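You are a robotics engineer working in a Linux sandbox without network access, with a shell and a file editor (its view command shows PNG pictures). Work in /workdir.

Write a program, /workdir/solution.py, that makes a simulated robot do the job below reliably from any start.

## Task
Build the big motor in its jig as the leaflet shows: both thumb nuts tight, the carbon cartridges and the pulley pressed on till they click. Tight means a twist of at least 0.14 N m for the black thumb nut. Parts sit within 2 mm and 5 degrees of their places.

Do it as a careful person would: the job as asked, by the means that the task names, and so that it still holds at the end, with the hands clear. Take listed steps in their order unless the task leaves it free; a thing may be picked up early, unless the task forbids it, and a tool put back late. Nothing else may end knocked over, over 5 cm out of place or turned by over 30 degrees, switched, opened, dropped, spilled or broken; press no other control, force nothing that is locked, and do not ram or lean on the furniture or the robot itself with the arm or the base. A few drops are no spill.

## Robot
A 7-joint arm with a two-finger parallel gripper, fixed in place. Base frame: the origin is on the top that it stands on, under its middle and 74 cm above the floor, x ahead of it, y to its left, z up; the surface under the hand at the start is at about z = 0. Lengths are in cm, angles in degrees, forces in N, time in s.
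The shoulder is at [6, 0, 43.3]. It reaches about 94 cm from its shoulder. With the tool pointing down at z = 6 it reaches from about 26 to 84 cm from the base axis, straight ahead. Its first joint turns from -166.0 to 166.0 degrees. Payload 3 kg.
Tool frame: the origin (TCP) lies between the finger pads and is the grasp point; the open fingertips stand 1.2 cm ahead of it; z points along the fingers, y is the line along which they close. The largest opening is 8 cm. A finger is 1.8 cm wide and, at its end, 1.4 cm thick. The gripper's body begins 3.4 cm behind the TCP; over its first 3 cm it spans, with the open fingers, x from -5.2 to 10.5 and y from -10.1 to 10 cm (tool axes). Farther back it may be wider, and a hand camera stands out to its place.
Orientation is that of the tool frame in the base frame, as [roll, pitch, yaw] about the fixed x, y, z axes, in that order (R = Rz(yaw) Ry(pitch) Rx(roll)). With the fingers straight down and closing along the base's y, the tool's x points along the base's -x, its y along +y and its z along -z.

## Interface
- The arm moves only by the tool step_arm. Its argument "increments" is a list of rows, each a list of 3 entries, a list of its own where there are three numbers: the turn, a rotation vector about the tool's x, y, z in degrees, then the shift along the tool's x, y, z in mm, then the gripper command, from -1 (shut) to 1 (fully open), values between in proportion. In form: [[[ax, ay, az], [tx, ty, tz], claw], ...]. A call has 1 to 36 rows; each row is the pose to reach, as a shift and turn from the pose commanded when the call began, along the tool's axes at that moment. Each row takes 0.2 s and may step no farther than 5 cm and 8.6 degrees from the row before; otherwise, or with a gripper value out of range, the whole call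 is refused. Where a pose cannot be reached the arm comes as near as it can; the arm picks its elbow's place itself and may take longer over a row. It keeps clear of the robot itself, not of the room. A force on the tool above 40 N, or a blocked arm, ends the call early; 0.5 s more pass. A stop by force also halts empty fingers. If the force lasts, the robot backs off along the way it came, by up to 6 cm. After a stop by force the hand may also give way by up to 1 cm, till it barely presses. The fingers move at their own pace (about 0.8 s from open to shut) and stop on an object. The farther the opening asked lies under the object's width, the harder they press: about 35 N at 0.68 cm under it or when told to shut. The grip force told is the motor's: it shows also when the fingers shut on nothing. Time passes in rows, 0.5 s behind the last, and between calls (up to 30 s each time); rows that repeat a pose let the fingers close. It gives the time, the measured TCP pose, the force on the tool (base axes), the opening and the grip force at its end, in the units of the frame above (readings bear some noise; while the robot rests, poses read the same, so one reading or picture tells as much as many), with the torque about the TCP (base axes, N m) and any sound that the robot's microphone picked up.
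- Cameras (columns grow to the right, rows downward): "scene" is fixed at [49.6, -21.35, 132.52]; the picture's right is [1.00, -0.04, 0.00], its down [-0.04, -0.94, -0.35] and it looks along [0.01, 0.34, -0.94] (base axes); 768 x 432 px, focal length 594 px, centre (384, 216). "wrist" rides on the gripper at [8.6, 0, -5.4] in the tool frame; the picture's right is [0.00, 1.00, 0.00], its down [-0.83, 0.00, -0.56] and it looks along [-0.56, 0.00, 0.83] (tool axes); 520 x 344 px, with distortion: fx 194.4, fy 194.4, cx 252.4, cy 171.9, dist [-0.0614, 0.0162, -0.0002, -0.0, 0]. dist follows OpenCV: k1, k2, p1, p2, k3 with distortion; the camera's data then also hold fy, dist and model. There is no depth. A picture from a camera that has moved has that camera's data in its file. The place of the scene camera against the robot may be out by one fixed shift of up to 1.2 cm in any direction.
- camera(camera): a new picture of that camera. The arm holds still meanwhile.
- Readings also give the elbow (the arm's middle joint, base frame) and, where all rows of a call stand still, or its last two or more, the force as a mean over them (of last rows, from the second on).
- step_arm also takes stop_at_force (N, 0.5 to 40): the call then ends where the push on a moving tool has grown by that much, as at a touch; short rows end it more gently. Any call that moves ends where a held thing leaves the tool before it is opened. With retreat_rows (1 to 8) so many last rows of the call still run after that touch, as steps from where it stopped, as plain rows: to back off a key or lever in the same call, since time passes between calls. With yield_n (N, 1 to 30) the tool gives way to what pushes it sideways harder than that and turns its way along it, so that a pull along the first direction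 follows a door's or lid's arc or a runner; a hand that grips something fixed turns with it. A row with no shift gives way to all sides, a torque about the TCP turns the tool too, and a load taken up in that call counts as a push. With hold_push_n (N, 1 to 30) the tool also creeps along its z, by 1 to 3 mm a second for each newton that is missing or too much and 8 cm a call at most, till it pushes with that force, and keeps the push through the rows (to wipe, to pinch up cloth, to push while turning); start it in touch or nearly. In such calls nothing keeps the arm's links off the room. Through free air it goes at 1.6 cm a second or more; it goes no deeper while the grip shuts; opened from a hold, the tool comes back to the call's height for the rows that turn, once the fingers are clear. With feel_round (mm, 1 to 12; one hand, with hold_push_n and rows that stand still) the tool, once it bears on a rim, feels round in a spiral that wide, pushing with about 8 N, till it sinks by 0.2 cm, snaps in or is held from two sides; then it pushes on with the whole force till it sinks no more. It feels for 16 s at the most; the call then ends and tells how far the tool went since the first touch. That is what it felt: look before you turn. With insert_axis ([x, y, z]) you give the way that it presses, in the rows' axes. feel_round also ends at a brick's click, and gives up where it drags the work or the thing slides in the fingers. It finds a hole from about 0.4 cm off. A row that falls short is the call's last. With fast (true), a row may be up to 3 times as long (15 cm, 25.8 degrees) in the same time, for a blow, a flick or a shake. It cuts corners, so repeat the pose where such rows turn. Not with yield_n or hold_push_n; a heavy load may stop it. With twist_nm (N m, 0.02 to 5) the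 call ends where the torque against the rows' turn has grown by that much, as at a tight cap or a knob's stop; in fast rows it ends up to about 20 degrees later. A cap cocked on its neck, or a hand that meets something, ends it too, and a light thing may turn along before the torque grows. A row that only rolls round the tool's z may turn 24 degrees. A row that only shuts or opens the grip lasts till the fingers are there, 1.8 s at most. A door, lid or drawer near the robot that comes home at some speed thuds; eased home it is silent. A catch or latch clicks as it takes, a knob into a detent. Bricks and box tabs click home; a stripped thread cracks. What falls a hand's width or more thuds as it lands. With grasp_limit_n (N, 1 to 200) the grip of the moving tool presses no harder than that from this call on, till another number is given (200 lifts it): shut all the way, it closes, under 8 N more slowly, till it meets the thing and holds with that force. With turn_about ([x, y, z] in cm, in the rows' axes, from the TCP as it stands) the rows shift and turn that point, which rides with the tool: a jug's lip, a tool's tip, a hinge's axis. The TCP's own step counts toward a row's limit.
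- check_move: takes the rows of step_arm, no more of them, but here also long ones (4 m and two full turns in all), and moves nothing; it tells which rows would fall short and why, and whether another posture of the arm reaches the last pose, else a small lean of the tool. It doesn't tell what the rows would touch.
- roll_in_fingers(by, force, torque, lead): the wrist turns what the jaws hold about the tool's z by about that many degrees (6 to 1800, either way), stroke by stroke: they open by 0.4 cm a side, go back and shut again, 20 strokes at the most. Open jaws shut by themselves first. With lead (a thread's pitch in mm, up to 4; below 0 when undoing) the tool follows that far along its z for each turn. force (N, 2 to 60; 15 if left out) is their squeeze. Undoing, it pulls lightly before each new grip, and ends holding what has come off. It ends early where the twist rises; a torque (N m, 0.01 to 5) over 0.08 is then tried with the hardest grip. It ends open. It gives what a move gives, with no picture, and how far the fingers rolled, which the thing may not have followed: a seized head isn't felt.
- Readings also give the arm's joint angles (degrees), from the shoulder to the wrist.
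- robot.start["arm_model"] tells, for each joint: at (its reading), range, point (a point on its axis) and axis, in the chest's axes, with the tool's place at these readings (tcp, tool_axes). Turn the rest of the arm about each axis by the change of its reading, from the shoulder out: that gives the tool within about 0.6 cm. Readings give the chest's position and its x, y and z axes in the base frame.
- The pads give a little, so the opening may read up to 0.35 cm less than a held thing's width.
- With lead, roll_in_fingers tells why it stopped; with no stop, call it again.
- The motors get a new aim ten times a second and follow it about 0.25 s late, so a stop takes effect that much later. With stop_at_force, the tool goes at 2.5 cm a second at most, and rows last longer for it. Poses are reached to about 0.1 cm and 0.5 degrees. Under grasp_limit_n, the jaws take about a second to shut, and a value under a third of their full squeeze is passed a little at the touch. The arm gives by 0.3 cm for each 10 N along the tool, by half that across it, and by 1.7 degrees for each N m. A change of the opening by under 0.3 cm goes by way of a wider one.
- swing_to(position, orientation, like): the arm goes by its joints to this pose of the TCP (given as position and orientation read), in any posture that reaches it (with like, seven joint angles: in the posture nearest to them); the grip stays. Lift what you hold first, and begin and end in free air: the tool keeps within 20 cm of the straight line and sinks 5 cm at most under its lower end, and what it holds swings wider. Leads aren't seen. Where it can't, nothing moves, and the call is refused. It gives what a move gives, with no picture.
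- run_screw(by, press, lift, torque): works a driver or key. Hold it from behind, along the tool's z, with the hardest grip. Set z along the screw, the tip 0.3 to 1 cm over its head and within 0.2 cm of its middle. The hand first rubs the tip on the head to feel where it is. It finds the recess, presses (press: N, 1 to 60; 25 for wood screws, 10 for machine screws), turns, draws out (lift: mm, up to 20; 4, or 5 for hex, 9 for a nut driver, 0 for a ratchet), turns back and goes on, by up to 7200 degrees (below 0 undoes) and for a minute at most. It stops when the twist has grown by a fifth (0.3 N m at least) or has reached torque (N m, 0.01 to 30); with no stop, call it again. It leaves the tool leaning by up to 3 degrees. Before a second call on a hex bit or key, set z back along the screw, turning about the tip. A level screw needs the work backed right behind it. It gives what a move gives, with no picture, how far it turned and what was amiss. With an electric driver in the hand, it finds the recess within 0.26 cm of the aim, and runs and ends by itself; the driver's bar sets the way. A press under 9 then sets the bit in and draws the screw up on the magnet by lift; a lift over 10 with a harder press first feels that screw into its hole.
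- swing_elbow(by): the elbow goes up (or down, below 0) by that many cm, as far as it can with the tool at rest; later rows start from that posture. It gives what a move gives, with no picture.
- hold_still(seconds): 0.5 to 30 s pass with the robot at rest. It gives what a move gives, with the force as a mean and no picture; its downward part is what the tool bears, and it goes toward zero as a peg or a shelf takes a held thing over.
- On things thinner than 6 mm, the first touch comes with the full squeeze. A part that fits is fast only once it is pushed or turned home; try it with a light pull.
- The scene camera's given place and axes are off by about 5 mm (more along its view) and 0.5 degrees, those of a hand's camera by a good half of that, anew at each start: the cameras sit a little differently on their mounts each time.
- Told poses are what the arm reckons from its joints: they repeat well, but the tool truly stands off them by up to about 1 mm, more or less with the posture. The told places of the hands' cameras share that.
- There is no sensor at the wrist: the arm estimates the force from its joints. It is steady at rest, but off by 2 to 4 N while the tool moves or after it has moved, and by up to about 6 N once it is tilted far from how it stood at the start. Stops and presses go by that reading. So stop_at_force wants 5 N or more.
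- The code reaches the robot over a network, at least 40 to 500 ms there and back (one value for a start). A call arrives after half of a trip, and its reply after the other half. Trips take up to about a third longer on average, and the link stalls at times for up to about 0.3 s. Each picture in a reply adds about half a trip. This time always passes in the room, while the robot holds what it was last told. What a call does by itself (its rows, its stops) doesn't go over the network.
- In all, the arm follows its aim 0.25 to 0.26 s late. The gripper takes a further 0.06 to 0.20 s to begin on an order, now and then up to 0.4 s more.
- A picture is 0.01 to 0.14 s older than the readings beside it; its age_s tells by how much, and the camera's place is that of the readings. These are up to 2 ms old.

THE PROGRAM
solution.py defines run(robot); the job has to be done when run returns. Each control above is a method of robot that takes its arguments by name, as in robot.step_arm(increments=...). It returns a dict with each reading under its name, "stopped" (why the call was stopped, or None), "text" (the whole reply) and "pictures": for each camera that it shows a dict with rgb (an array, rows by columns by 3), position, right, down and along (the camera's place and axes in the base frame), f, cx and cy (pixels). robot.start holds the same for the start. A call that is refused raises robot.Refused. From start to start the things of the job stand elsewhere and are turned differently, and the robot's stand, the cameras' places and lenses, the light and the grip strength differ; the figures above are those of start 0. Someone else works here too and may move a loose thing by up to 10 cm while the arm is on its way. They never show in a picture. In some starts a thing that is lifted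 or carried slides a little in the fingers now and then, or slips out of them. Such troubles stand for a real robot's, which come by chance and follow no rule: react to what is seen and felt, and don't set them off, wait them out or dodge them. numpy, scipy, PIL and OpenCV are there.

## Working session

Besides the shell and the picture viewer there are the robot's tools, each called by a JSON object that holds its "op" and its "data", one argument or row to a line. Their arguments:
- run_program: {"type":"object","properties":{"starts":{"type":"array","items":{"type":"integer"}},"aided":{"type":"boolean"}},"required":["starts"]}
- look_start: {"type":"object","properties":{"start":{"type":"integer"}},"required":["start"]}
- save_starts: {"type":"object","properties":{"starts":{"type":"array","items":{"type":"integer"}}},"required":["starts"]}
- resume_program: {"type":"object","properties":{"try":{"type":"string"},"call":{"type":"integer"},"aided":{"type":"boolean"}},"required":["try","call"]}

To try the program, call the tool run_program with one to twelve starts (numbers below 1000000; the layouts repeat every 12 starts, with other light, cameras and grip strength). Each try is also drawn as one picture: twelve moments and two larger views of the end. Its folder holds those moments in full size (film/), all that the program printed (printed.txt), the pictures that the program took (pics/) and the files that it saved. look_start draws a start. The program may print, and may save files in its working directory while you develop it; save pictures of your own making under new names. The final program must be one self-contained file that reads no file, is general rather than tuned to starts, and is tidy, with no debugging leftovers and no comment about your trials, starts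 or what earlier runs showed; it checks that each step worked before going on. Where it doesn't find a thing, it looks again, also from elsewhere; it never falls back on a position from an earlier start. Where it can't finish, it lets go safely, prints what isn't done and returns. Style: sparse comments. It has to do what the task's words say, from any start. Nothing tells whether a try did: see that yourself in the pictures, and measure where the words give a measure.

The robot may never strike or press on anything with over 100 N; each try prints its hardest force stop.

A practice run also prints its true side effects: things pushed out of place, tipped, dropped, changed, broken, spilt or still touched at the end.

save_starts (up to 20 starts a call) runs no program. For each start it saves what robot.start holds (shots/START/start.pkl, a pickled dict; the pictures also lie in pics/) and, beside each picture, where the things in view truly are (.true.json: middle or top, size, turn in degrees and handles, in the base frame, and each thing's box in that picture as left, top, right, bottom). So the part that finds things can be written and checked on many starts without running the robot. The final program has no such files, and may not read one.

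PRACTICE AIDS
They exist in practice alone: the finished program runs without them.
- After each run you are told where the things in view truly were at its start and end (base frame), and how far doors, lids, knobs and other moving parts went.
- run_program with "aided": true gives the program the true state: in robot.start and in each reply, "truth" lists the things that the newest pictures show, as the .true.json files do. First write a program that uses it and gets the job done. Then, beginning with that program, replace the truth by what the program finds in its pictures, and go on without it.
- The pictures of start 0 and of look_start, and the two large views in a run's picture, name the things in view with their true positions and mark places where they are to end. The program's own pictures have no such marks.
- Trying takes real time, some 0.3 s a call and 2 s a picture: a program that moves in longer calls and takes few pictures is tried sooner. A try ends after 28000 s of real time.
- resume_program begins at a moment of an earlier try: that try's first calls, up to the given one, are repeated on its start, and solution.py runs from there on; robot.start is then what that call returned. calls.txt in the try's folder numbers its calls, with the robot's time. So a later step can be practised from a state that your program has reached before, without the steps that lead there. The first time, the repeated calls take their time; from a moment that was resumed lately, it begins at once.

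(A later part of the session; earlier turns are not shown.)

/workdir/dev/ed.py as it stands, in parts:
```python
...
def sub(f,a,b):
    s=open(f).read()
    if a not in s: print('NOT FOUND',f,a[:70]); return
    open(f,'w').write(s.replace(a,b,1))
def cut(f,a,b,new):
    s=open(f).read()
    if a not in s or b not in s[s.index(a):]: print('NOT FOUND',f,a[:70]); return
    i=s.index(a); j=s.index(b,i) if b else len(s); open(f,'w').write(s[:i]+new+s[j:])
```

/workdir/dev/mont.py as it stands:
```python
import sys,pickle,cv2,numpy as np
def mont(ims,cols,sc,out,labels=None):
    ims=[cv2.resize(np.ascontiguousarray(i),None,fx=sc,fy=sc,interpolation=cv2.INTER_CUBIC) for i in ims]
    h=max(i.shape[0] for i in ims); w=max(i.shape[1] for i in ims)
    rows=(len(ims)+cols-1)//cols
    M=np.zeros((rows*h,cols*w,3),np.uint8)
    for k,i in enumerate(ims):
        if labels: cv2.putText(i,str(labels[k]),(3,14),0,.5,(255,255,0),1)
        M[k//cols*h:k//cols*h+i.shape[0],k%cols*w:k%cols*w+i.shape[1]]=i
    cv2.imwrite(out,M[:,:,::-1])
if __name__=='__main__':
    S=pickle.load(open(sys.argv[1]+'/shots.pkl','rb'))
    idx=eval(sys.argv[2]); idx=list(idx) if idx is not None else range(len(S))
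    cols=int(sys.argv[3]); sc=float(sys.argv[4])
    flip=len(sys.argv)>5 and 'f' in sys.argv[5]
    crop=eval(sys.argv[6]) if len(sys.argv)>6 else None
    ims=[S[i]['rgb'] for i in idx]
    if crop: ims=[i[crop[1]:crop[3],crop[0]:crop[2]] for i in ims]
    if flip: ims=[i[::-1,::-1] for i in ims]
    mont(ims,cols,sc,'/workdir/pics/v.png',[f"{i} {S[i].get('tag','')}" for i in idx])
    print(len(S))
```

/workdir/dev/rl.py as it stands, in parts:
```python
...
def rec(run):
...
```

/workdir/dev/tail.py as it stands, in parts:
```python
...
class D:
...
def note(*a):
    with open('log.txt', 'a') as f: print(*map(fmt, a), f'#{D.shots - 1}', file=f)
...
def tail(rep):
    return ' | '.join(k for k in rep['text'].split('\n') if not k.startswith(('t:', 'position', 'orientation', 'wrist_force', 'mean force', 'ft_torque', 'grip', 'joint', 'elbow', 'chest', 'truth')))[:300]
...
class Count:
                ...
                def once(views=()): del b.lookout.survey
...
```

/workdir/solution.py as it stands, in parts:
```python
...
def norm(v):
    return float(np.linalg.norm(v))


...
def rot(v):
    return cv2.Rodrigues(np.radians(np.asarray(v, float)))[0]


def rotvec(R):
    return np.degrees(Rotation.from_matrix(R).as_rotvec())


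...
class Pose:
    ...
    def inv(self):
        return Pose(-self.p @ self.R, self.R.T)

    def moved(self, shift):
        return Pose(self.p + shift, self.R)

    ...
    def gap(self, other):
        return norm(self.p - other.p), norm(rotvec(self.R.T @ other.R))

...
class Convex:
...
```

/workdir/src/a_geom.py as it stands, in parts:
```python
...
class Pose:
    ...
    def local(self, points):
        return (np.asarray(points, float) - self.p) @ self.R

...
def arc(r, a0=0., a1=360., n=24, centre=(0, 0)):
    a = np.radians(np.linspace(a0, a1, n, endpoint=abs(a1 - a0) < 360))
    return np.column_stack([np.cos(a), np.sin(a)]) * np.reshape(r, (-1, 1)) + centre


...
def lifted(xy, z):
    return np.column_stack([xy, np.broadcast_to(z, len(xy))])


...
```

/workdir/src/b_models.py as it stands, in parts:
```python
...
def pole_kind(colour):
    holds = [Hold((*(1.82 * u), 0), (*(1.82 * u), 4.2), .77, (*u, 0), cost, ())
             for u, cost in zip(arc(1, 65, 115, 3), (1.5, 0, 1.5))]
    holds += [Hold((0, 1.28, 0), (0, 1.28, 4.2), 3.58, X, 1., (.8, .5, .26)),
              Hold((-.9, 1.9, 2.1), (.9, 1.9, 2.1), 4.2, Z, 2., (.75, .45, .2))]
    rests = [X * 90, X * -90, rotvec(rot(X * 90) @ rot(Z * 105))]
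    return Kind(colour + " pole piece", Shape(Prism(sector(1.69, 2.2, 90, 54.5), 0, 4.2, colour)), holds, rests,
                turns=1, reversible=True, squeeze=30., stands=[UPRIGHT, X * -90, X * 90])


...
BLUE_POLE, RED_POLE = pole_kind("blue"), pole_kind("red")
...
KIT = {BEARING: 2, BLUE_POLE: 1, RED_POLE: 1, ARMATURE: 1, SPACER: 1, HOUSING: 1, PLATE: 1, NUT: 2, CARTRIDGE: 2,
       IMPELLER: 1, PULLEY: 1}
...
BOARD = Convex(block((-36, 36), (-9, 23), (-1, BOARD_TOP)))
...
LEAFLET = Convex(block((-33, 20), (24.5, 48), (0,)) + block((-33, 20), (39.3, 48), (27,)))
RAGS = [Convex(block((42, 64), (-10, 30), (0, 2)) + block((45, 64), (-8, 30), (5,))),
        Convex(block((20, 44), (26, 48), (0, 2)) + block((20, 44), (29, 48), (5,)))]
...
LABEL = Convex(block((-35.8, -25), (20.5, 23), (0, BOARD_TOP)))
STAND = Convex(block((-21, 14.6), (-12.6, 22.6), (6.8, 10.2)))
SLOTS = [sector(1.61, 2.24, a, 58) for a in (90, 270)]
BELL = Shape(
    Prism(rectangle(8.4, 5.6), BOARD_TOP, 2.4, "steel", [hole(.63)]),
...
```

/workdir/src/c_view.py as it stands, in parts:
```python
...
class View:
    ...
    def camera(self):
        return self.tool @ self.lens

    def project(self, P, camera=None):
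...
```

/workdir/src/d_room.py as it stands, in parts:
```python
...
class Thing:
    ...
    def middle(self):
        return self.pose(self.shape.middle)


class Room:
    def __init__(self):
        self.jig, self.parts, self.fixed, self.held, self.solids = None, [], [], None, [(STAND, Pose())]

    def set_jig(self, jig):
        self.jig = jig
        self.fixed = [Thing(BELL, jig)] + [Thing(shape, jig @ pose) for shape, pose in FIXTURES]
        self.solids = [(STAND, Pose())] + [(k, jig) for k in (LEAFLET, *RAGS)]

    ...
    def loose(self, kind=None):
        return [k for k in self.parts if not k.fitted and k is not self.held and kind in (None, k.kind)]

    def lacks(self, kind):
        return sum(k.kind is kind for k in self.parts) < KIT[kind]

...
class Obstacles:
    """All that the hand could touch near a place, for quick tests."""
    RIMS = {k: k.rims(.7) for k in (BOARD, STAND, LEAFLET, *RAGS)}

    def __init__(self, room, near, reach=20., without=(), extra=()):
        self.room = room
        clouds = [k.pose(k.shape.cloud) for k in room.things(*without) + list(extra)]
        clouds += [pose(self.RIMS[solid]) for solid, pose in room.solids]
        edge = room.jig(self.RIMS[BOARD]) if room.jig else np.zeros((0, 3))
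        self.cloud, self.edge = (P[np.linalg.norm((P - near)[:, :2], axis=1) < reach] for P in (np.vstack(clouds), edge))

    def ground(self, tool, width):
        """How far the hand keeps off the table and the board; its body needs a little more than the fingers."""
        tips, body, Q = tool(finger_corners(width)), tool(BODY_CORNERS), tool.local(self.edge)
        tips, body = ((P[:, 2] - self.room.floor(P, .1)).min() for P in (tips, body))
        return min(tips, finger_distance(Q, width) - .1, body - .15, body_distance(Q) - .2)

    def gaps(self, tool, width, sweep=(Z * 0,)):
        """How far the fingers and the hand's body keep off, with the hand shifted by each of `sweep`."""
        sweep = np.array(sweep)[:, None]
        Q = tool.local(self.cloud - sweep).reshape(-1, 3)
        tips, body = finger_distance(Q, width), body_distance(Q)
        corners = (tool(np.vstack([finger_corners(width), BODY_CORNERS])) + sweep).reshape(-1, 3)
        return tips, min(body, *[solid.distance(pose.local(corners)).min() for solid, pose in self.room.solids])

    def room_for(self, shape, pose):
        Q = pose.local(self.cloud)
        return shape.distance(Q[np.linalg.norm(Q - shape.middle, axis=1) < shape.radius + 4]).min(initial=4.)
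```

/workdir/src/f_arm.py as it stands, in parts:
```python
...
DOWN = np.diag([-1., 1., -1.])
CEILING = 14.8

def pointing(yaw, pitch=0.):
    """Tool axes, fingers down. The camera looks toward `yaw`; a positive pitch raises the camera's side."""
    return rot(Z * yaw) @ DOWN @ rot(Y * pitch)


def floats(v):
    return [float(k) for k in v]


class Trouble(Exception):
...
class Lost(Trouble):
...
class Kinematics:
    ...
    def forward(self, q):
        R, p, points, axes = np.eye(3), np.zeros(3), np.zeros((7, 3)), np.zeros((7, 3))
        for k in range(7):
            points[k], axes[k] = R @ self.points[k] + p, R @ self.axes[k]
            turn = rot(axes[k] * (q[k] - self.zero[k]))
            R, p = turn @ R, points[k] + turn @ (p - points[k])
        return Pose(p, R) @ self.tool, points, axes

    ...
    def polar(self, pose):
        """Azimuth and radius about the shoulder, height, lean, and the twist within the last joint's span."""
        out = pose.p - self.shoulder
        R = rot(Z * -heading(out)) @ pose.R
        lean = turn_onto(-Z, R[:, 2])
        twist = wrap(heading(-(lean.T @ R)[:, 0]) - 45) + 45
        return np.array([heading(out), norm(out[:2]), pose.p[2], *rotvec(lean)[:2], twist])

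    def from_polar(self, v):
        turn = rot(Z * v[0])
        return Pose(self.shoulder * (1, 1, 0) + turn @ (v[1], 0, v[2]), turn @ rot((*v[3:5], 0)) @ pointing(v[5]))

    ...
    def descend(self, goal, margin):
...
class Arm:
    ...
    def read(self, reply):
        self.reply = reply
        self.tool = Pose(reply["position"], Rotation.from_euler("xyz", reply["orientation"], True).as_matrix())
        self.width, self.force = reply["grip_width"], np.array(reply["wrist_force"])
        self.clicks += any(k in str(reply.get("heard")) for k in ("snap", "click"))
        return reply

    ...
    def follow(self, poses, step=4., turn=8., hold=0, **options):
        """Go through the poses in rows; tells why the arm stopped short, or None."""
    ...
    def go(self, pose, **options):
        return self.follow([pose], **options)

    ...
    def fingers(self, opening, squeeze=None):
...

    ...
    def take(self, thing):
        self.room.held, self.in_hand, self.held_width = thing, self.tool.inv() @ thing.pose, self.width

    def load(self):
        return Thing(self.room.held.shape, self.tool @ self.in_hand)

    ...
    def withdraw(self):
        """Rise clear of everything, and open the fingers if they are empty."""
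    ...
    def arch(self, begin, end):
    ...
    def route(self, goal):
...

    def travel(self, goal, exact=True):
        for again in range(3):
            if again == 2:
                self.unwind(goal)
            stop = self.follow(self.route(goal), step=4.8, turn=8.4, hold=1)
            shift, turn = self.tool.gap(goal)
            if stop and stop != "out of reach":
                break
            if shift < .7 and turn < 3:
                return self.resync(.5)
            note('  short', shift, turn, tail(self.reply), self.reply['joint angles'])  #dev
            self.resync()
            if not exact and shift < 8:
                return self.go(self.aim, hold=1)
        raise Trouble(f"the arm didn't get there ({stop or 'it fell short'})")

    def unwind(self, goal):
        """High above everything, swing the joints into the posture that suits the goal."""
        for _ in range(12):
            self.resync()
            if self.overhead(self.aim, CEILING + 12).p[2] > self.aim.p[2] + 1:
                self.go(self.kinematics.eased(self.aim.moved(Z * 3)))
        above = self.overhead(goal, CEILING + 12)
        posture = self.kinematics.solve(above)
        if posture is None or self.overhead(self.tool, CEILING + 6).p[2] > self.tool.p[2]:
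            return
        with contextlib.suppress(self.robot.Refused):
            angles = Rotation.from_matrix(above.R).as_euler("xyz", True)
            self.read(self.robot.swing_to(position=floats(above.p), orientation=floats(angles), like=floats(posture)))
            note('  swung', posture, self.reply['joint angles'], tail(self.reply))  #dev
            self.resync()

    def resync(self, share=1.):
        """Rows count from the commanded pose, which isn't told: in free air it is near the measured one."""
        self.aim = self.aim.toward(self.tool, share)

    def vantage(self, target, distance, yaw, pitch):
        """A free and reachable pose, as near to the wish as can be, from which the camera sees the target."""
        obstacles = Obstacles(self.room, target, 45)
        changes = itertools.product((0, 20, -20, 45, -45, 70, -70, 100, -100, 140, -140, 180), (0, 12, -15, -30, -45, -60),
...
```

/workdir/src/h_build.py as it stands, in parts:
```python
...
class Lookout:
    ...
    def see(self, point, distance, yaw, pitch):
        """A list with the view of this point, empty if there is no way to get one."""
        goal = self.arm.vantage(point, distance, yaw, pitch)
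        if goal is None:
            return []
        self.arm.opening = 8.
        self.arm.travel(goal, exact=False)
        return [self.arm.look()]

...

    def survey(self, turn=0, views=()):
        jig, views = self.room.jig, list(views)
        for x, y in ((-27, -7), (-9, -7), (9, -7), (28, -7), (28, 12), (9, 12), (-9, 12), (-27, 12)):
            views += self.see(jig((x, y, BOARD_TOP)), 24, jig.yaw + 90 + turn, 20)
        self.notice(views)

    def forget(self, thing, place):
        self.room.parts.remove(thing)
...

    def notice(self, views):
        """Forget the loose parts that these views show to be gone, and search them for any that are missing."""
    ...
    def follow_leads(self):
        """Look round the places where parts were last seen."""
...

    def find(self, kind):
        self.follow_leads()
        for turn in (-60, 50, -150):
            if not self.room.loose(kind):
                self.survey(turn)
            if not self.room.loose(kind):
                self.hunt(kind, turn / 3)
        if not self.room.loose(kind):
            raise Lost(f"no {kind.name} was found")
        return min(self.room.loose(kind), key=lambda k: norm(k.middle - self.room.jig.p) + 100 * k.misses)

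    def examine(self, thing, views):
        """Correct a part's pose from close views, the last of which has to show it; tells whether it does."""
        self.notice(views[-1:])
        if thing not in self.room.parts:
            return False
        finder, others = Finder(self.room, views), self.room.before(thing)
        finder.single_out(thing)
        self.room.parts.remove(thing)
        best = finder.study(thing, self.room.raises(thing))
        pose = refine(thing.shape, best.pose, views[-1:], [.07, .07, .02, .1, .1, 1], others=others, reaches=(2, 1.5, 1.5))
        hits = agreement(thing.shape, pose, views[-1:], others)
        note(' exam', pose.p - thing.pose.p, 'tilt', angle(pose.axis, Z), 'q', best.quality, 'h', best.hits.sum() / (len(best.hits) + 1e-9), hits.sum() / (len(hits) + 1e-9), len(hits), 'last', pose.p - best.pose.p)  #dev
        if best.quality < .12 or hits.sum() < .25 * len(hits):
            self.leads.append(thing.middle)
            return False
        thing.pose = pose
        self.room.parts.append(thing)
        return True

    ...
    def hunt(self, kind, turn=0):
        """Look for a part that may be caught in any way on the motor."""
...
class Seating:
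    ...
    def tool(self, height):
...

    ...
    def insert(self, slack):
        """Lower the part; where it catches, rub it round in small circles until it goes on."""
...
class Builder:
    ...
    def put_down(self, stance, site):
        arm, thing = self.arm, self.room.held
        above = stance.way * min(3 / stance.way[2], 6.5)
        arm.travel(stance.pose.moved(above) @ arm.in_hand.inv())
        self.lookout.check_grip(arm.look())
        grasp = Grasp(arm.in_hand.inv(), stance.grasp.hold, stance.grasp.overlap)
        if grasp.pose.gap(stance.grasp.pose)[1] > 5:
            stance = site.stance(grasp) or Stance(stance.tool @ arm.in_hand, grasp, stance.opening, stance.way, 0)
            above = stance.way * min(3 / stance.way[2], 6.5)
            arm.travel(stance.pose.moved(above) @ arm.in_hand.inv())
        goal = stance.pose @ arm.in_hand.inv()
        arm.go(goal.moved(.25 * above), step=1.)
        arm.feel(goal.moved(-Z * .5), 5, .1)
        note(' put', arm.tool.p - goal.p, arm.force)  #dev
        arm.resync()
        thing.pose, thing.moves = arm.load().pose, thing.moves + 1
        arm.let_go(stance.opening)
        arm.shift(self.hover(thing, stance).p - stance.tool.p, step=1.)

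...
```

```bash
cd /workdir && nproc && free -g | head -2 && cut -c1-210 runs/023_start69/log.txt | grep -v '^ *\(anchor\|slide\|stop\|TRUE\)' | sed -n '1,20p;52,100p'; cat dev/tail.py dev/mk.sh dev/final.sh
```

```text
2
               total        used        free      shared  buff/cache   available
Mem:               3           0           3           0           0           3
jig [47.04 -10.95 0.00] -45.00 0.63 [8.37 -0.25 -5.07] #7
 found ball bearing [52.73 -23.07 2.97] 0.01 0.78 #15
 found ball bearing [35.06 -5.31 2.96] 0.01 0.64 #15
 found end plate [69.74 -26.67 2.52] 179.94 0.67 #15
 found armature [40.34 11.77 7.32] 0.01 0.68 #15
 found impeller [42.47 -17.22 2.73] 0.01 0.69 #15
 found motor housing [8.90 0.53 3.01] 0.02 0.53 #15
 found pulley [79.76 -21.03 2.55] 0.01 0.85 #15
 found red pole piece [26.70 8.85 3.96] 0.03 0.71 #15
 found blue pole piece [42.54 -0.96 3.94] 0.02 0.82 #15
 found carbon cartridge [54.80 -14.31 3.34] 0.02 0.79 #15
 found thumb nut [54.45 -38.01 0.73] 0.00 0.57 #15
 found carbon cartridge [57.58 -23.21 3.33] 0.01 0.73 #15
 found thumb nut [75.15 -32.67 2.53] 0.00 0.76 #15
 found brass spacer [29.98 19.77 2.61] 0.00 0.65 #15
STEP 0 lower bearing call 63 t 83.50 cpu 24.50 MB 260 [-30, 16, 56, 151, -29, 43, 8] #15
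 exam [-0.01 0.07 0.43] tilt 2.91 q 0.93 h 0.79 0.79 139 last [-0.00 0.00 0.00] #16
 plan True w 2.20 ov 0.39 lean -2.91 0.18 lean 0.00 3.45 [47.04 -10.95 3.10] #16
 exam [0.02 -0.01 0.01] tilt 2.92 q 0.62 h 0.51 0.32 186 last [0.02 -0.01 0.00] #17
 grip [0.02 0.02 0.02] 0.00 2.20 [-0.70 -1.00 -0.20] #17
 plan False w 3.58 ov 1.84 lean 18.00 1.47 lean 18.00 1.08 [39.09 -30.05 0.00] #34
 exam [0.04 0.01 0.05] tilt 0.04 q 0.73 h 0.66 0.66 175 last [0.02 0.01 0.00] #35
 grip [-0.01 -0.05 -0.04] 3.61 3.58 [-0.30 -0.30 1.00] #35
 inhand 0.69 [0.02 -0.03 -0.07] [0.36 0.66 0.11] 0.69 [0.08 -0.04 -0.09] [0.32 0.34 0.44] w 3.61 #36
 put [0.04 0.08 0.13] [0.50 0.60 2.00] #36
 exam [-0.02 -0.02 -0.12] tilt 0.02 q 0.75 h 0.70 0.70 142 last [0.00 0.00 0.00] #37
 plan True w 0.77 ov 1.20 lean -0.02 0.31 lean 0.00 0.58 [47.04 -10.95 2.80] #37
 exam [0.01 -0.05 0.04] tilt 0.08 q 0.71 h 0.71 0.75 166 last [0.00 -0.01 0.01] #38
 grip [-0.02 -0.02 0.02] 0.76 0.77 [-0.80 0.10 1.20] #38
 inhand 0.66 [-0.01 -0.01 -0.02] [-0.29 0.06 -2.72] 0.65 [0.01 -0.01 -0.04] [-0.35 -0.10 -2.81] w 0.76 #39
 inhand 0.59 [0.04 -0.01 -0.01] [0.20 0.57 -0.05] 0.59 [0.06 -0.01 -0.03] [0.28 0.63 0.02] w 0.76 #40
 inhand 0.61 [0.00 0.00 -0.01] [0.10 -0.48 0.14] 0.60 [0.03 0.00 -0.03] [0.15 -0.45 0.20] w 0.76 #41
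  down? 0.05 0.12 #41
 verify 109 [-0.07 -0.02 0.04] 0.72 [-0.10 0.02 0.25] 0.70 [-0.09 -0.00 0.79] 0.51 q [0.57 0.70] #42
STEP 3 armature call 252 t 393.80 cpu 40.52 MB 573 [-64, 23, 43, 146, -46, 22, 68] #42
 exam [0.00 -0.01 -0.02] tilt 0.03 q 0.72 h 0.72 0.73 199 last [-0.00 0.00 0.01] #43
 plan True w 0.80 ov 1.75 lean -0.03 0.00 lean 0.00 0.00 [47.04 -10.95 2.05] #43
 exam [-0.02 -0.01 0.01] tilt 0.04 q 0.71 h 0.74 0.76 234 last [-0.01 -0.01 0.00] #44
 grip [-0.03 0.01 -0.01] 0.78 0.80 [0.40 -0.80 0.90] #44
 inhand 0.69 [-0.01 0.03 -0.00] [0.17 -0.73 0.03] 0.69 [-0.00 0.03 -0.01] [0.19 -0.77 0.03] w 0.78 #45
 inhand 0.69 [0.01 0.01 -0.01] [-0.15 0.27 -0.04] 0.67 [0.04 0.01 -0.04] [-0.11 0.61 -0.04] w 0.78 #46
 inhand 0.68 [0.01 -0.00 -0.01] [0.23 -0.05 0.03] 0.67 [0.03 -0.01 -0.03] [0.27 0.11 0.03] w 0.78 #47
  down? 0.07 0.20 #47
 verify 202 [-0.06 -0.04 0.06] 0.78 [-0.08 -0.07 0.13] 0.78 [-0.01 -0.03 0.80] 0.37 q [0.53 0.88] #48
STEP 4 spacer call 286 t 450.20 cpu 44.46 MB 573 [-83, 34, 59, 145, -63, 33, -6] #48
 exam [-0.00 -0.01 -0.00] tilt 0.00 q 0.44 h 0.49 0.50 63 last [-0.00 -0.00 0.00] #49
 plan True w 1.28 ov 0.76 lean -0.00 0.00 lean 0.00 2.01 [47.04 -10.95 7.80] #49
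 exam [0.03 -0.02 -0.02] tilt 0.03 q 0.55 h 0.62 0.73 77 last [0.01 -0.01 -0.00] #50
 grip [0.08 -0.00 0.00] 1.20 1.28 [-0.50 -1.20 -0.20] #50
 inhand 0.47 [-0.08 -0.04 -0.02] [-0.09 -0.24 0.00] 0.51 [-0.10 -0.05 -0.01] [-0.07 -1.14 0.00] w 1.20 #51
 shaft [0.02 0.00 0.00] #51
 inhand 0.36 [-0.05 0.00 -0.02] [-0.02 0.40 -0.01] 0.37 [-0.06 0.00 -0.01] [-0.03 0.98 -0.01] w 1.18 #52
  down? -0.08 0.20 #52
 verify 53 [0.01 0.01 0.02] 0.52 [0.00 0.00 0.41] 0.35 [0.01 0.00 0.82] 0.36 q [0.40 0.29] #53
STEP 5 housing call 316 t 501.50 cpu 46.76 MB 573 [-45, 17, 25, 150, -26, 17, -11] #53
 exam [3.26 1.05 2.63] tilt 90.00 q 0.55 h 0.32 0.32 169 last [0.00 0.00 -0.00] #54
TROUBLE the motor housing can't be gripped where it is 510.90  [-61.7, 28.4, 31.1, 163.3, -29.6, 43.0, -156.8] #54
STEP 5 housing call 324 t 519.50 cpu 48.08 MB 573 [-72, -3, 56, 169, 6, 60, -182] #54
 exam [0.09 -1.31 0.01] tilt 90.00 q 0.58 h 0.35 0.36 156 last [0.00 -0.00 -0.00] #55
 plan False w 5.30 ov 1.52 lean 60.00 10.73 lean -30.00 2.20 [42.79 -32.17 0.00] #55
   STOPPED stops so far: 1, the hardest at 52 N | stopped in row 27: the force on the tool passed its limit at 52 N (the readings are from after the stop); the commanded pose is now the measured one #55
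TROUBLE the arm didn't get there (stopped in row 27: the force on the tool passed its limit at 52 N (the readings are from after the stop); the commanded pose is now the measured one) 530.90 stops so far: 1, th
STEP 5 housing call 333 t 536.90 cpu 49.08 MB 573 [-48, 15, 42, 164, -12, 65, 10] #55
 exam [-6.95 -0.79 0.00] tilt 89.99 q 0.59 h 0.50 0.50 155 last [-0.00 -0.01 -0.00] #56
TROUBLE the motor housing can't be gripped where it is 544.80 stops so far: 1, the hardest at 52 N [-100.3, 25.6, 25.8, 160.9, -16.1, 43.1, -163.0] #56
STEP 5 housing call 341 t 552.20 cpu 49.59 MB 573 [-105, 1, 38, 166, 4, 59, -177] #56
TROUBLE the motor housing can't be gripped where it is 552.20 stops so far: 1, the hardest at 52 N [-104.8, 0.6, 38.3, 166.0, 4.3, 58.7, -177.3] #56
STEP 5 housing call 345 t 557.10 cpu 49.77 MB 573 [-105, 1, 38, 166, 4, 59, -177] #56
 gone motor housing [8.22 0.15 2.65] 0.02 0.72 #57


import ctypes, pickle, time, traceback, resource
NAMES = {'ball bearing': BEARING, 'blue pole piece': BLUE_POLE, 'red pole piece': RED_POLE, 'armature': ARMATURE, 'brass spacer': SPACER,
         'steel motor housing': HOUSING, 'motor end plate': PLATE, 'black thumb nut': NUT, 'carbon cartridge': CARTRIDGE,
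         'white impeller': IMPELLER, 'brass pulley': PULLEY}
KINDS = {k.name: k for k in KIT}
class D:
    shots, calls, step, aided, truth = 0, 0, 'jig', False, []
def fmt(k):
    if isinstance(k, np.ndarray): return '[' + ' '.join(f'{x:.2f}' for x in k.flat) + ']'
    return f'{k:.2f}' if isinstance(k, (float, np.floating)) else str(k)
def note(*a):
    with open('log.txt', 'a') as f: print(*map(fmt, a), f'#{D.shots - 1}', file=f)
def record(*a):
    with open('rec.pkl', 'ab') as f: pickle.dump(a, f)
def fitted(kind, pose): record('fit', D.shots - 1, kind.name, pose.p, pose.R)
def anchored(jig, arm): record('jig', D.shots - 1, jig.p, jig.R)
def tail(rep):
    return ' | '.join(k for k in rep['text'].split('\n') if not k.startswith(('t:', 'position', 'orientation', 'wrist_force', 'mean force', 'ft_torque', 'grip', 'joint', 'elbow', 'chest', 'truth')))[:300]
def truth_of(arm, thing):
    us = [u for u in D.truth if NAMES.get(u['name']) is thing.kind]
    if us:
        u = min(us, key=lambda u: norm(u['centre'] - thing.middle))
        note('  TRUE', (u['centre'] - thing.middle) @ arm.room.jig.R, u['yaw'], u['tilt'])
def quality_of(room, thing, view):
    F = Finder(room, [view]); F.focus(thing.kind, thing); F.judge(thing); return np.array([thing.quality, thing.seen])
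def state(arm):
    room = arm.room
    return dict(jig=room.jig and (room.jig.p, room.jig.R), wood=getattr(room, 'wood', None), aim=(arm.aim.p, arm.aim.R),
                opening=arm.opening, squeeze=arm.squeeze, lens=(arm.lens.p, arm.lens.R), clicks=arm.clicks,
                parts=[(t.kind.name, t.pose.p, t.pose.R, t.fitted, t.moves, t.misses) for t in room.parts],
                held=room.parts.index(room.held) if room.held in room.parts else None, in_hand=arm.in_hand and (arm.in_hand.p, arm.in_hand.R))
def restore(room, s):
    room.set_jig(Pose(*s['jig'])); room.wood = s['wood']; room.parts = []
    for n, p, R, f, mv, ms in s['parts']:
        t = Thing(KINDS[n].shape, Pose(p, R), KINDS[n]); t.fitted, t.moves, t.misses = f, mv, ms; room.parts.append(t)
    room.held = None if s['held'] is None else room.parts[s['held']]
def mark(b, step):
    D.step = step.name
    pickle.dump(dict(state(b.arm), step=STEPS.index(step), leads=b.lookout.leads, calls=D.calls), open(f'state{D.calls}.pkl', 'wb'))
    note('STEP', STEPS.index(step), step.name, 'call', D.calls, 't', b.arm.reply['t'], 'cpu', time.process_time(), 'MB', resource.getrusage(0).ru_maxrss // 1024, np.round(b.arm.reply['joint angles']).astype(int).tolist())
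_look = Arm.look
def look(self):
    v = _look(self); c = v.camera
    D.shots += 1
    if D.aided: D.truth = self.robot.hold_still(seconds=.5).get('truth', [])
    record('shot', D.shots - 1, dict(rgb=v.rgb.astype(np.uint8), position=c.p, right=c.R[:, 0], down=c.R[:, 1], along=c.R[:, 2], f=v.focal[0], fy=v.focal[1],
           cx=v.centre[0] + .5, cy=v.centre[1] + .5, dist=v.dist, p=v.tool.p, R=v.tool.R, w=v.width, tag=D.step, state=state(self), truth=D.truth, t=self.reply['t']))
    return v
Arm.look = look
class Count:
    def __init__(s, r):
        s.r, s.start, s.Refused = r, r.start, r.Refused
        if 'wrist' not in r.start['pictures']: s.start = pickle.load(open('/workdir/shots/2/start.pkl', 'rb'))
    def __getattr__(s, k):
        def f(**kw):
            D.calls += 1; ctypes.CDLL(None).malloc_trim(0); r = getattr(s.r, k)(**kw)
            if r.get('heard'): note('   HEARD', r.get('heard'), r['t'])
            if r.get('stopped') and 'as much as was asked' not in r['text']: note('   STOPPED', tail(r))
            return r
        return f
RESUME = None
_run = run
def run(robot):
    D.aided = 'truth' in robot.start
    robot = Count(robot)
    try:
        if RESUME:
            s = pickle.load(open(RESUME, 'rb')); D.calls = s['calls']
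            def found(self): return []
            def init(b, robot, _init=Builder.__init__):
                _init(b, robot); a = b.arm; restore(b.room, s); a.read(robot.hold_still(seconds=.5))
                a.aim, a.opening, a.squeeze, a.lens = Pose(*s['aim']), s['opening'], s['squeeze'], Pose(*s['lens'])
                b.lookout.leads, b.lookout.find_jig = s['leads'], lambda: []
                def once(views=()): del b.lookout.survey
                b.lookout.survey = once
                b.first = s['step']
            Builder.__init__ = init
            _attempt = Builder.attempt
            Builder.attempt = lambda b, step: STEPS.index(step) < b.first or _attempt(b, step)
        _run(robot)
    except BaseException:
        traceback.print_exc(); note('CRASH', traceback.format_exc()[-900:])
    note('END call', D.calls, 'cpu', time.process_time(), 'MB', resource.getrusage(0).ru_maxrss // 1024)
#!/bin/bash
# dev build; optional argument: state file to resume from
cd /workdir; cat src/*.py dev/tail.py > solution.py
[ -n "$1" ] && sed -i "s#^RESUME = None#RESUME = '/workdir/$1'#" solution.py
python3 -m py_compile solution.py && python3 -m pyflakes solution.py 2>/dev/null | head; date
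#!/bin/bash
cd /workdir; cat src/*.py | grep -v '#dev$' > solution.py; python3 -m py_compile solution.py && wc -l solution.py; date
```

```bash
cd /workdir && cat > /tmp/a.py <<'E'
import sys; sys.path.insert(0,'/workdir/dev')
from rl import *
V=rec('023_start69')
ims=[]
for i in (54,55,56,57,9,8):
    v=V[i]; im=v.rgb.copy()
    for r,col in ((9,(0,255,0)),(11,(255,0,255))):
        for z in (0,6.8):
            P=lifted(arc(r,n=80),z); Q=v.camera.local(P); 
            for p in v.project(P[Q[:,2]>3]): cv2.circle(im,tuple(np.round(p).astype(int).tolist()),1,col,-1)
    ims.append(im[::-1,::-1])
    print(i,v.tool.p,v.camera.p,[ (u['centre'],u['tilt']) for u in v.raw['truth'] if 'housing' in u['name']])
mont(ims,3,1,'/workdir/pics/v.png',['']*6)
E
python3 /tmp/a.py
```

```text
54 [20.15 -3.83  9.45] [29.16199574 -6.81664992  7.07268837] [([54.3, -1.8, 4.8], 0)]
55 [ 21.28 -10.08   9.86] [ 28.61692772 -16.12468162   7.5321101 ] [([54.3, -1.8, 4.8], 0)]
56 [ 13.89 -15.1    9.81] [ 16.9625935  -24.07793072   7.41340139] [([54.3, -1.8, 4.8], 0)]
57 [23.02  6.25  9.82] [31.67233662 10.17788458  7.47552793] [([54.3, -1.8, 4.8], 0)]
9 [35.75 -9.25 17.44] [ 31.5993691  -13.72616412  25.0900963 ] [([54.3, -1.8, 4.8], 0)]
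8 [ 22.76 -13.19  10.67] [ 23.07095795 -22.85786236   9.17886012] [([54.3, -1.8, 4.8], 0)]
```

View /workdir/pics/v.png

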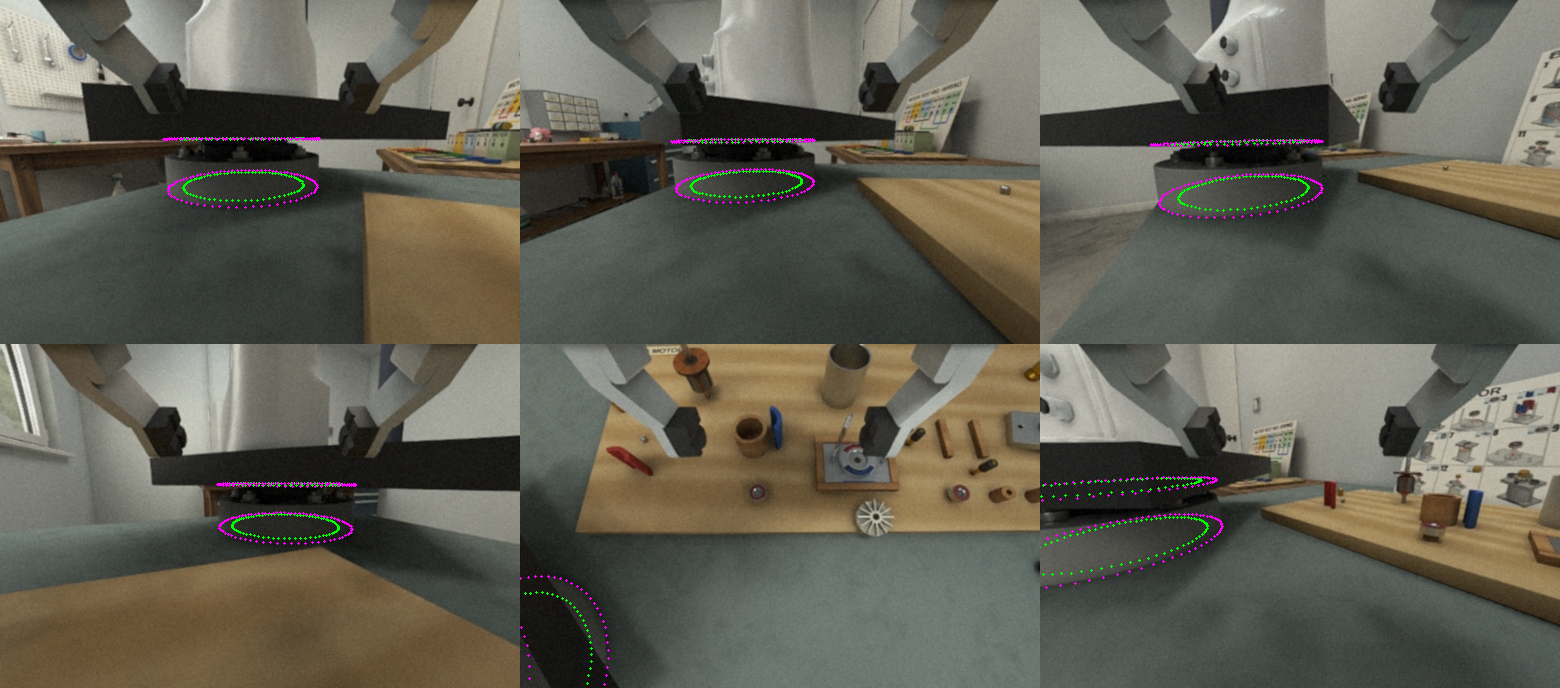

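```bash
cd /workdir && PYTHONPATH=dev python3 - <<'E'
from ed import *
import inspect, ed; print(inspect.getsource(ed))
E
cat dev/toy.py | head -150; cat dev/lint.py
```

```text
import os; os.chdir('/workdir')
def sub(f,a,b):
    s=open(f).read()
    if a not in s: print('NOT FOUND',f,a[:70]); return
    open(f,'w').write(s.replace(a,b,1))
def cut(f,a,b,new):
    s=open(f).read()
    if a not in s or b not in s[s.index(a):]: print('NOT FOUND',f,a[:70]); return
    i=s.index(a); j=s.index(b,i) if b else len(s); open(f,'w').write(s[:i]+new+s[j:])

"""toy world with drawn pictures and crude physics: exercises the logic offline.  toy.py LAYOUT [seed slip move]"""
import sys,os; sys.path.insert(0,'/workdir/dev')
import glob,pickle,time
from scipy.spatial import cKDTree
for f in sorted(glob.glob('/workdir/src/*.py'))+['/workdir/dev/devhead_old.py','/workdir/dev/truth.py','/workdir/dev/tail.py']:
    exec(compile(open(f).read(),f,'exec'))
L=int(sys.argv[1])%12; SEED,SLIP,MOVE=[eval(k) for k in sys.argv[2:5]] or (0,0,0)
out=f'/workdir/runs/toy{L}_{SEED}'; os.system(f'rm -rf {out}; mkdir -p {out}'); os.chdir(out)
rng=np.random.default_rng(SEED); WOOD=np.array([.24,-.4])
def colour(t,level): g=150*np.exp(level); return np.array([g*np.exp(t[0]+WOOD[0]),g,g*np.exp(t[1]+WOOD[1])])
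COL={n:colour(np.add(a,b)/2 if n!='mirror' else a,np.mean(s)-.15*(n=='white')+.3*(n=='white')) for n,(a,b,_,s,_) in MATERIALS.items()}; COL['wood']=colour((0,0),0)
TREES={}
class Toy:
    class Refused(Exception): pass
    def __init__(s):
        s.start=pickle.load(open(f'/workdir/shots/{L}/start.pkl','rb')); s.room=Room(); true_room(s.room,L)
        for t in s.room.parts:
            if t.kind is BEARING: t.pose.p[2]=PEG_SHOULDER
            else: s.settle(t)
        s.pose=Pose(s.start['position'],Rotation.from_euler('xyz',s.start['orientation'],True).as_matrix()); s.t=0; s.w=8; s.held=None; s.turned={}
        c=s.start['pictures']['wrist']; s.lens=s.pose.inv()@Pose(c['position'],Rotation.from_matrix(np.column_stack([c[k] for k in ('right','down','along')])).as_matrix()); v=View(c,s.pose,8,s.lens); s.rays=v.rays(1)@v.camera.R
    def settle(s,t,wild=False):
        R=t.pose.R if not wild else Rotation.random(random_state=rng).as_matrix()
        rests=t.kind.rests+[rot(Y*180)]*t.kind.reversible
        if not t.kind.turns: d=[abs(np.arccos(k[2,2])-np.arccos(np.clip(R[2,2],-1,1))) for k in rests]; k=rests[np.argmin(d)]; R=rot(Z*heading(R[:,2]))@k
        else: k=max(rests,key=lambda k:k[2]@R[2]); R=turn_onto(R@k[2],Z)@R
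        t.pose=t.kind.resting(R,t.middle[:2],s.room.floor(t.middle,.3))
    def place(s,t,pose):
        for st in STEPS:
            if getattr(st,'kind',None) is t.kind and norm((s.room.jig(st.place.p)-pose.p)[:2])<.35 and abs(pose.axis[2])>.98 and not any(k.fitted and k.step is st for k in s.room.parts): return st
    def blocked(s,pose,force):
        if not s.held: return any(k.fitted and finger_distance(pose.local(k.pose(k.shape.cloud)),s.w)<-.1 for k in s.room.parts)
        p=pose@s.rel; st=s.place(s.held,p); P=p(s.held.shape.hull)
        if st: return P[:,2].min()<st.place.p[2]+.5*(isinstance(st,ClickStep) and force<14)-.02
        return (P[:,2]-s.room.floor(P)).min()<-.03
    def step_arm(s,increments,stop_at_force=0,**kw):
        assert 0<len(increments)<=36
        la,lt=np.zeros(3),np.zeros(3); a0=s.pose; heard=stop=None
        for a,t,g in increments:
            d=rotvec(rot(la).T@rot(a))
            assert norm(np.subtract(t,lt))<=50 and (norm(d)<=8.6 or norm(d[:2])<.1 and abs(d[2])<=24 and norm(np.subtract(t,lt))<.1),(d,t,lt); la,lt=a,t
            goal,begin=a0@Pose(np.array(t)/10,rot(a)),s.pose; s.t+=.2
            n=int(begin.gap(goal)[0]/.03)+1 if stop_at_force else 1
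            for k in range(n):
                nxt=begin.toward(goal,(k+1)/n)
                if stop_at_force and nxt.p[2]<s.pose.p[2]-1e-4 and s.blocked(nxt,stop_at_force): stop='touch'; break
                s.pose=nxt
            if s.held:
                s.held.pose=s.pose@s.rel
                if goal.p[2]>begin.p[2]+.5 and not s.held.fitted and rng.random()<SLIP:
                    note('TOY slip',s.held.kind.name); s.held.pose=s.held.pose.moved(lifted(rng.normal(size=(1,2))*2,0)[0]); s.settle(s.held,True); s.held=None; s.w=0; stop='the thing left the tool'
            if stop: break
            want=4*(g+1)
            if s.held and want>s.w+.1:
                t,s.held=s.held,None; st=s.place(t,t.pose)
                if t.fitted: pass
                elif st: t.pose,t.fitted,t.step=s.room.jig@st.place,True,st
                else: s.settle(t)
            if not s.held:
                if want<s.w-.05:
                    for w in np.arange(s.w,want,-.04):
                        hit=[k for k in s.room.parts if norm(k.middle-s.pose.p)<8 and all(finger_distance(Q[Q[:,1]*sd>0],w)<0 for Q in [s.pose.local(k.pose(k.shape.points))] for sd in (1,-1))]
                        if hit: s.held,s.rel,want=hit[0],s.pose.inv()@hit[0].pose,w; break
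                s.w=want
        if stop_at_force>14 and stop: heard='snap'
        tz=0
        if s.held and s.held.kind is NUT and s.held.fitted: s.held.pose=s.room.jig@s.held.step.place.moved(-Z*.5); s.rel=s.pose.inv()@s.held.pose; tz=.3; s.w+=.015
        if MOVE and not s.held and rng.random()<MOVE and s.pose.p[2]>8:
            t=min(s.room.loose(),key=lambda k:norm(k.middle-s.pose.p),default=None)
            if t:
                old=t.pose; t.pose=t.pose.moved(rot(Z*rng.uniform(0,360))@X*rng.uniform(2,8)); s.settle(t)
                if not s.room.has_room_for(t) or STAND.distance(t.middle)<3: t.pose=old
                else: note('TOY move',t.kind.name,t.middle)
        s.t+=.9
        return dict(s.start,position=s.pose.p,orientation=Rotation.from_matrix(s.pose.R).as_euler('xyz',True),t=s.t,grip_width=s.w,text='',heard=heard,stopped=stop,ft_torque=[0,0,tz])
    def hold_still(s,seconds): return s.step_arm([[[0,0,0],[0,0,0],-1 if s.held else s.w/4-1]])
    def check_move(s,increments): s.t+=.3; return dict(text='ok')
    def camera(s,camera):
        s.t+=.5; c=s.pose@s.lens; Rr=s.rays@c.R.T; depth=c.p[2]/np.maximum(-Rr[:,2],1e-3); rgb=np.tile(colour(TABLE_TINT,0),(len(Rr),1))
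        solids=[(BOARD,s.room.jig,COL['wood']),(STAND,Pose(),(60,60,60)),(PALM,s.pose,(220,220,220))]+[(k,Pose(s.pose(Y*sd*s.w/2),s.pose.R@np.diag([1,sd,1])),(40,40,40)) for k in FINGER for sd in (1,-1)]
        for k,p,col in solids:
            a=k.planes[:,:3]@p.local(c.p)+k.planes[:,3]; b=(Rr@p.R)@k.planes[:,:3].T; t=-a/np.where(abs(b)<1e-9,1e-9,b)
            tin=np.where(b<0,t,0); t0=tin.max(1); m=(t0<np.where(b>0,t,1e9).min(1))&(t0<depth)&(t0>0); depth[m]=t0[m]; rgb[m]=np.outer(.8+.2*np.abs(k.planes[tin[m].argmax(1),:3]@p.R[2]),col)
        for k in s.room.fixed+s.room.parts:
            sh=k.shape; o=k.middle-c.p; mid=Rr@o; h=sh.radius**2+.1-(o@o-mid**2); idx=np.flatnonzero((h>0)&(mid>0)); t=mid[idx]-np.sqrt(h[idx]); end=np.minimum(2*mid[idx]-t,depth[idx])
            e,r=k.pose.local(c.p),Rr[idx]@k.pose.R; live=np.arange(len(idx)); hit=np.zeros(len(idx),bool)
            for _ in range(60):
                if not len(live): break
                d=sh.distance(e+t[live,None]*r[live]); hit[live[d<.005]]=True; t[live]+=np.maximum(d,.02)*(d>=.005); live=live[(d>=.005)&(t[live]<end[live])]
            if hit.any():
                if sh not in TREES: TREES[sh]=cKDTree(sh.points+.1*sh.normals)
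                P=e+t[hit,None]*r[hit]; N=unit(np.stack([sh.distance(P+.02*a)-sh.distance(P-.02*a) for a in np.eye(3)],1)); j=TREES[sh].query(P+.1*N)[1]
                shade=.75+.3*(N@k.pose.R.T)@unit(np.array([.3,.2,1.]))
                rgb[idx[hit]]=np.array([COL[m] for m in sh.materials[j]])*shade[:,None]*np.where(sh.materials[j]=='ribbed',.8+.2*np.sign(np.sin(12*np.arctan2(P[:,1],P[:,0]))),1)[:,None]; depth[idx[hit]]=t[hit]
        im=(cv2.GaussianBlur(rgb.reshape(344,520,3),(0,0),.6)+rng.normal(size=(344,520,3))*1.5).clip(0,255).astype(np.uint8)
        return dict(pictures={camera:dict(s.start['pictures'][camera],rgb=im,position=c.p,right=c.R[:,0],down=c.R[:,1],along=c.R[:,2])})
T=Toy(); run(T); print('L',L,'t',round(T.t),'cpu',round(time.process_time()),'fitted',sum(k.fitted for k in T.room.parts))
import dis,builtins,types,sys,re
src=open('/workdir/solution.py').read(); code=compile(src,'s','exec'); g={'__name__':'x'}; exec(code,g)
attrs=set()
def walk(c):
    for i in dis.get_instructions(c):
        if i.opname=='LOAD_GLOBAL' and i.argval not in g and not hasattr(builtins,i.argval): print('undefined',i.argval,c.co_name)
    for k in c.co_consts:
        if isinstance(k,types.CodeType): walk(k)
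walk(code)
for m in re.finditer(r'^\s*(?:def|class) (\w+)|^([A-Z_]+) =',src,re.M):
    n=m.group(1) or m.group(2)
    if len(re.findall(r'\b'+n+r'\b',src))<2 and not n.startswith('__') and n!='run': print('unused',n)
```

```bash
cd /workdir && PYTHONPATH=dev python3 - <<'E'
from ed import *
B,D_,F,H='src/b_models.py','src/d_room.py','src/f_arm.py','src/h_build.py'
sub(B,"""(6.8, 10.2)))
""","""(6.8, 10.2)))
PEDESTAL = Convex(np.vstack([lifted(arc(12, n=16), z) for z in (0, 6.8)]))
""")
sub(B,"""    rests = [X * 90, X * -90, rotvec(rot(X * 90) @ rot(Z * 105))]
""","""    rests = [rotvec(rot(X * 90) @ rot(Z * roll)) for roll in (0, 105, 166.4, 193.6)]
""")
sub(D_,"""        self.jig, self.parts, self.fixed, self.held, self.solids = None, [], [], None, [(STAND, Pose())]
""","""        self.jig, self.parts, self.fixed, self.held = None, [], [], None
        self.solids = [(STAND, Pose()), (PEDESTAL, Pose())]
""")
sub(D_,"self.solids = [(STAND, Pose())] + [(k, jig)","self.solids = self.solids[:2] + [(k, jig)")
sub(D_,"(BOARD, STAND, LEAFLET, *RAGS)}","(BOARD, STAND, PEDESTAL, LEAFLET, *RAGS)}")
sub(D_,"""        return self.pose(self.shape.middle)

""","""        return self.pose(self.shape.middle)

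    @property
    def doubtful(self):
        return self.misses > 1

""")
sub(D_,"sum(k.kind is kind for k in self.parts) < KIT[kind]","sum(k.kind is kind and not k.doubtful for k in self.parts) < KIT[kind]")
sub(F,"""        self.room.held, self.in_hand, self.held_width = thing, self.tool.inv() @ thing.pose, self.width
""","""        self.room.held, self.in_hand, self.held_width = thing, self.tool.inv() @ thing.pose, self.width
        thing.misses = 0
""")
cut(F,"    def travel(self","    def resync",'''    def travel(self, goal, exact=True):
        for again in range(3):
            if again == 2 or self.wound() and (again or not self.room.held):
                self.unwind()
            stop = self.follow(self.route(goal), step=4.8, turn=8.4, hold=1)
            shift, turn = self.tool.gap(goal)
            if stop and stop != "out of reach":
                break
            if shift < .7 and turn < 3:
                return self.resync(.5)
            note('  short', shift, turn, tail(self.reply), self.reply['joint angles'])  #dev
            self.resync()
            if not exact and shift < 8:
                return self.go(self.aim, hold=1)
        raise Trouble(f"the arm didn't get there ({stop or 'it fell short'})")

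    def wound(self):
        return bool((np.abs(self.reply["joint angles"])[[2, 4]] > (80, 115)).any())

    def unwind(self):
        """Rise high, at last by the shoulder alone, and swing the joints back into their usual posture."""
        self.withdraw()
        self.resync()
        joints, kinematics, path = np.array(self.reply["joint angles"]), self.kinematics, [self.tool]
        error = kinematics.forward(joints)[0].inv() @ self.tool
        while path[-1].p[2] < SWING_HEIGHT and len(path) < 30:
            joints[1] -= 2
            path.append(kinematics.forward(joints)[0] @ error)
        self.follow(path[::3] + path[-1:], hold=1)
        goal = kinematics.from_polar([kinematics.polar(self.tool)[0], 44, SWING_HEIGHT, 0, 0, 45])
        if self.tool.p[2] > SWING_HEIGHT - 6:
            with contextlib.suppress(self.robot.Refused):
                angles = Rotation.from_matrix(goal.R).as_euler("xyz", True)
                self.read(self.robot.swing_to(position=floats(goal.p), orientation=floats(angles),
                                              like=floats(kinematics.descend(goal, 6))))
        note('  swung', joints, self.reply['joint angles'], self.tool.gap(goal), tail(self.reply))  #dev
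        self.resync()

''')
sub(F,"CEILING = 14.8","CEILING, SWING_HEIGHT = 14.8, 36.")
sub(H,"""        goal = self.arm.vantage(point""","""        if self.arm.wound():
            self.arm.unwind()
        goal = self.arm.vantage(point""")
sub(H,"""    def survey(self, turn=0, views=()):
""","""    def survey(self, turn=0, views=(), afresh=False):
""")
sub(H,"""jig.yaw + 90 + turn, 20)
        self.notice(views)""","""jig.yaw + 90 + turn, 20)
        if afresh:
            self.room.parts = [k for k in self.room.parts if k.fitted]
        self.notice(views)""")
cut(H,"    def find(self, kind)","    def examine",'''    def find(self, kind):
        self.follow_leads()
        if {k.doubtful for k in self.room.loose(kind)} == {True}:
            self.survey(30)
        for turn in (-60, 50, -150):
            if not self.room.loose(kind):
                self.survey(turn, afresh=turn == 50)
            if not self.room.loose(kind):
                self.hunt(kind, turn / 3)
        if not self.room.loose(kind):
            raise Lost(f"no {kind.name} was found")
        return min(self.room.loose(kind), key=lambda k: norm(k.middle - self.room.jig.p) + 100 * k.misses)

''')
sub(H,"""        arm, thing = self.arm, self.room.held
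        arm.resync()
        arm.go(arm.aim, hold=3)
        if thing and arm.width < arm.held_width / 2:
            self.room.held = None
            self.lookout.forget(thing, arm.tool.p)
        arm.withdraw()
""","""        arm, thing, self.room.held = self.arm, self.room.held, None
        arm.resync()
        arm.go(arm.aim, hold=4)
        if thing and (arm.opening or arm.width < arm.held_width / 2):
            self.lookout.forget(thing, arm.tool.p)
        else:
            self.room.held = thing
        arm.withdraw()
""")
sub('dev/tail.py',"def once(views=()): del","def once(views=(),**k): del")
E
cat > /tmp/swing.py <<'E'

def run(robot):
    D.aided = 'truth' in robot.start
    robot = Count(robot)
    try:
        b=Builder(robot); a=b.arm; J=lambda: np.round(a.reply['joint angles']).astype(int).tolist()
        def wind():
            K=a.kinematics
            a.follow(a.arch(a.aim,K.from_polar([0,55,34,0,0,45])),hold=1); note('w0',J())
            for lean in ([12,-30],[14,-55],[8,-75],[0,-85],[0,-60],[0,-30],[0,0]):
                v=K.polar(a.aim); v[3:5]=lean
                stop=a.follow(a.arch(a.aim,K.from_polar(v)),hold=1); note('w',lean,J(),stop,a.wound())
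        wind(); t=a.reply['t']
        a.unwind(); note('after',J(),a.reply['t']-t,a.tool.p,a.reply['text'])
        g=a.aim.moved((3,2,-4)); a.go(g,hold=1); note('go',a.tool.gap(g))
        with contextlib.suppress(robot.Refused):
            a.read(robot.swing_to(position=[50.,0.,30.],orientation=[180.,0.,180.],like=[0.,10.,0.,110.,160.,-25.,-160.])); note('flip',J(),a.reply['text']); a.resync()
        with contextlib.suppress(robot.Refused):
            P=a.kinematics.forward(np.array([0.,20.,0.,135.,160.,-28.,-190.]))[0]
            a.read(robot.swing_to(position=floats(P.p),orientation=floats(Rotation.from_matrix(P.R).as_euler('xyz',True)),like=[0.,20.,0.,135.,160.,-28.,-190.])); note('flip',P.p,J(),a.wound(),a.reply['text']); a.resync()
        a.fingers(0,15); t=a.reply['t']
        a.travel(Pose((45,-10,22),pointing(20))); note('after',J(),a.reply['t']-t,a.tool.p,a.width)
    except BaseException:
        traceback.print_exc(); note('CRASH', traceback.format_exc()[-900:])
E
dev/mk.sh; cat /tmp/swing.py >> solution.py; python3 dev/lint.py
python3 - <<'E'
import sys; sys.path.insert(0,'/workdir/dev')
from rl import *
K=Kinematics(pickle.load(open('/workdir/shots/2/start.pkl','rb')))
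print(K.forward(np.array([0.,20.,0.,135.,160.,-28.,-190.]))[0].p)
for az in (-100,-30,0,50): print(K.descend(K.from_polar([az,44,36,0,0,45]),6))
print([np.round(k[2],2) for k in RED_POLE.rests])
E
```

```text
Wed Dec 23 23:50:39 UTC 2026
[39.35491787 -5.99597145 19.07606877]
[-9.99985139e+01 -1.29586219e+01  8.09977575e-04  1.44401716e+02
 -2.67118852e-02  4.85507944e+01 -4.50115433e+01]
[-2.99985139e+01 -1.29586219e+01  8.09977575e-04  1.44401716e+02
 -2.67118852e-02  4.85507944e+01 -4.50115433e+01]
[ 1.48605834e-03 -1.29586219e+01  8.09977575e-04  1.44401716e+02
 -2.67118852e-02  4.85507944e+01 -4.50115433e+01]
[ 5.00014861e+01 -1.29586219e+01  8.09977575e-04  1.44401716e+02
 -2.67118852e-02  4.85507944e+01 -4.50115433e+01]
[array([0., 0., 1.]), array([0., 1., 0.]), array([ 0.97, -0.26,  0.  ]), array([ 0.24, -0.97,  0.  ]), array([-0.24, -0.97,  0.  ])]
```

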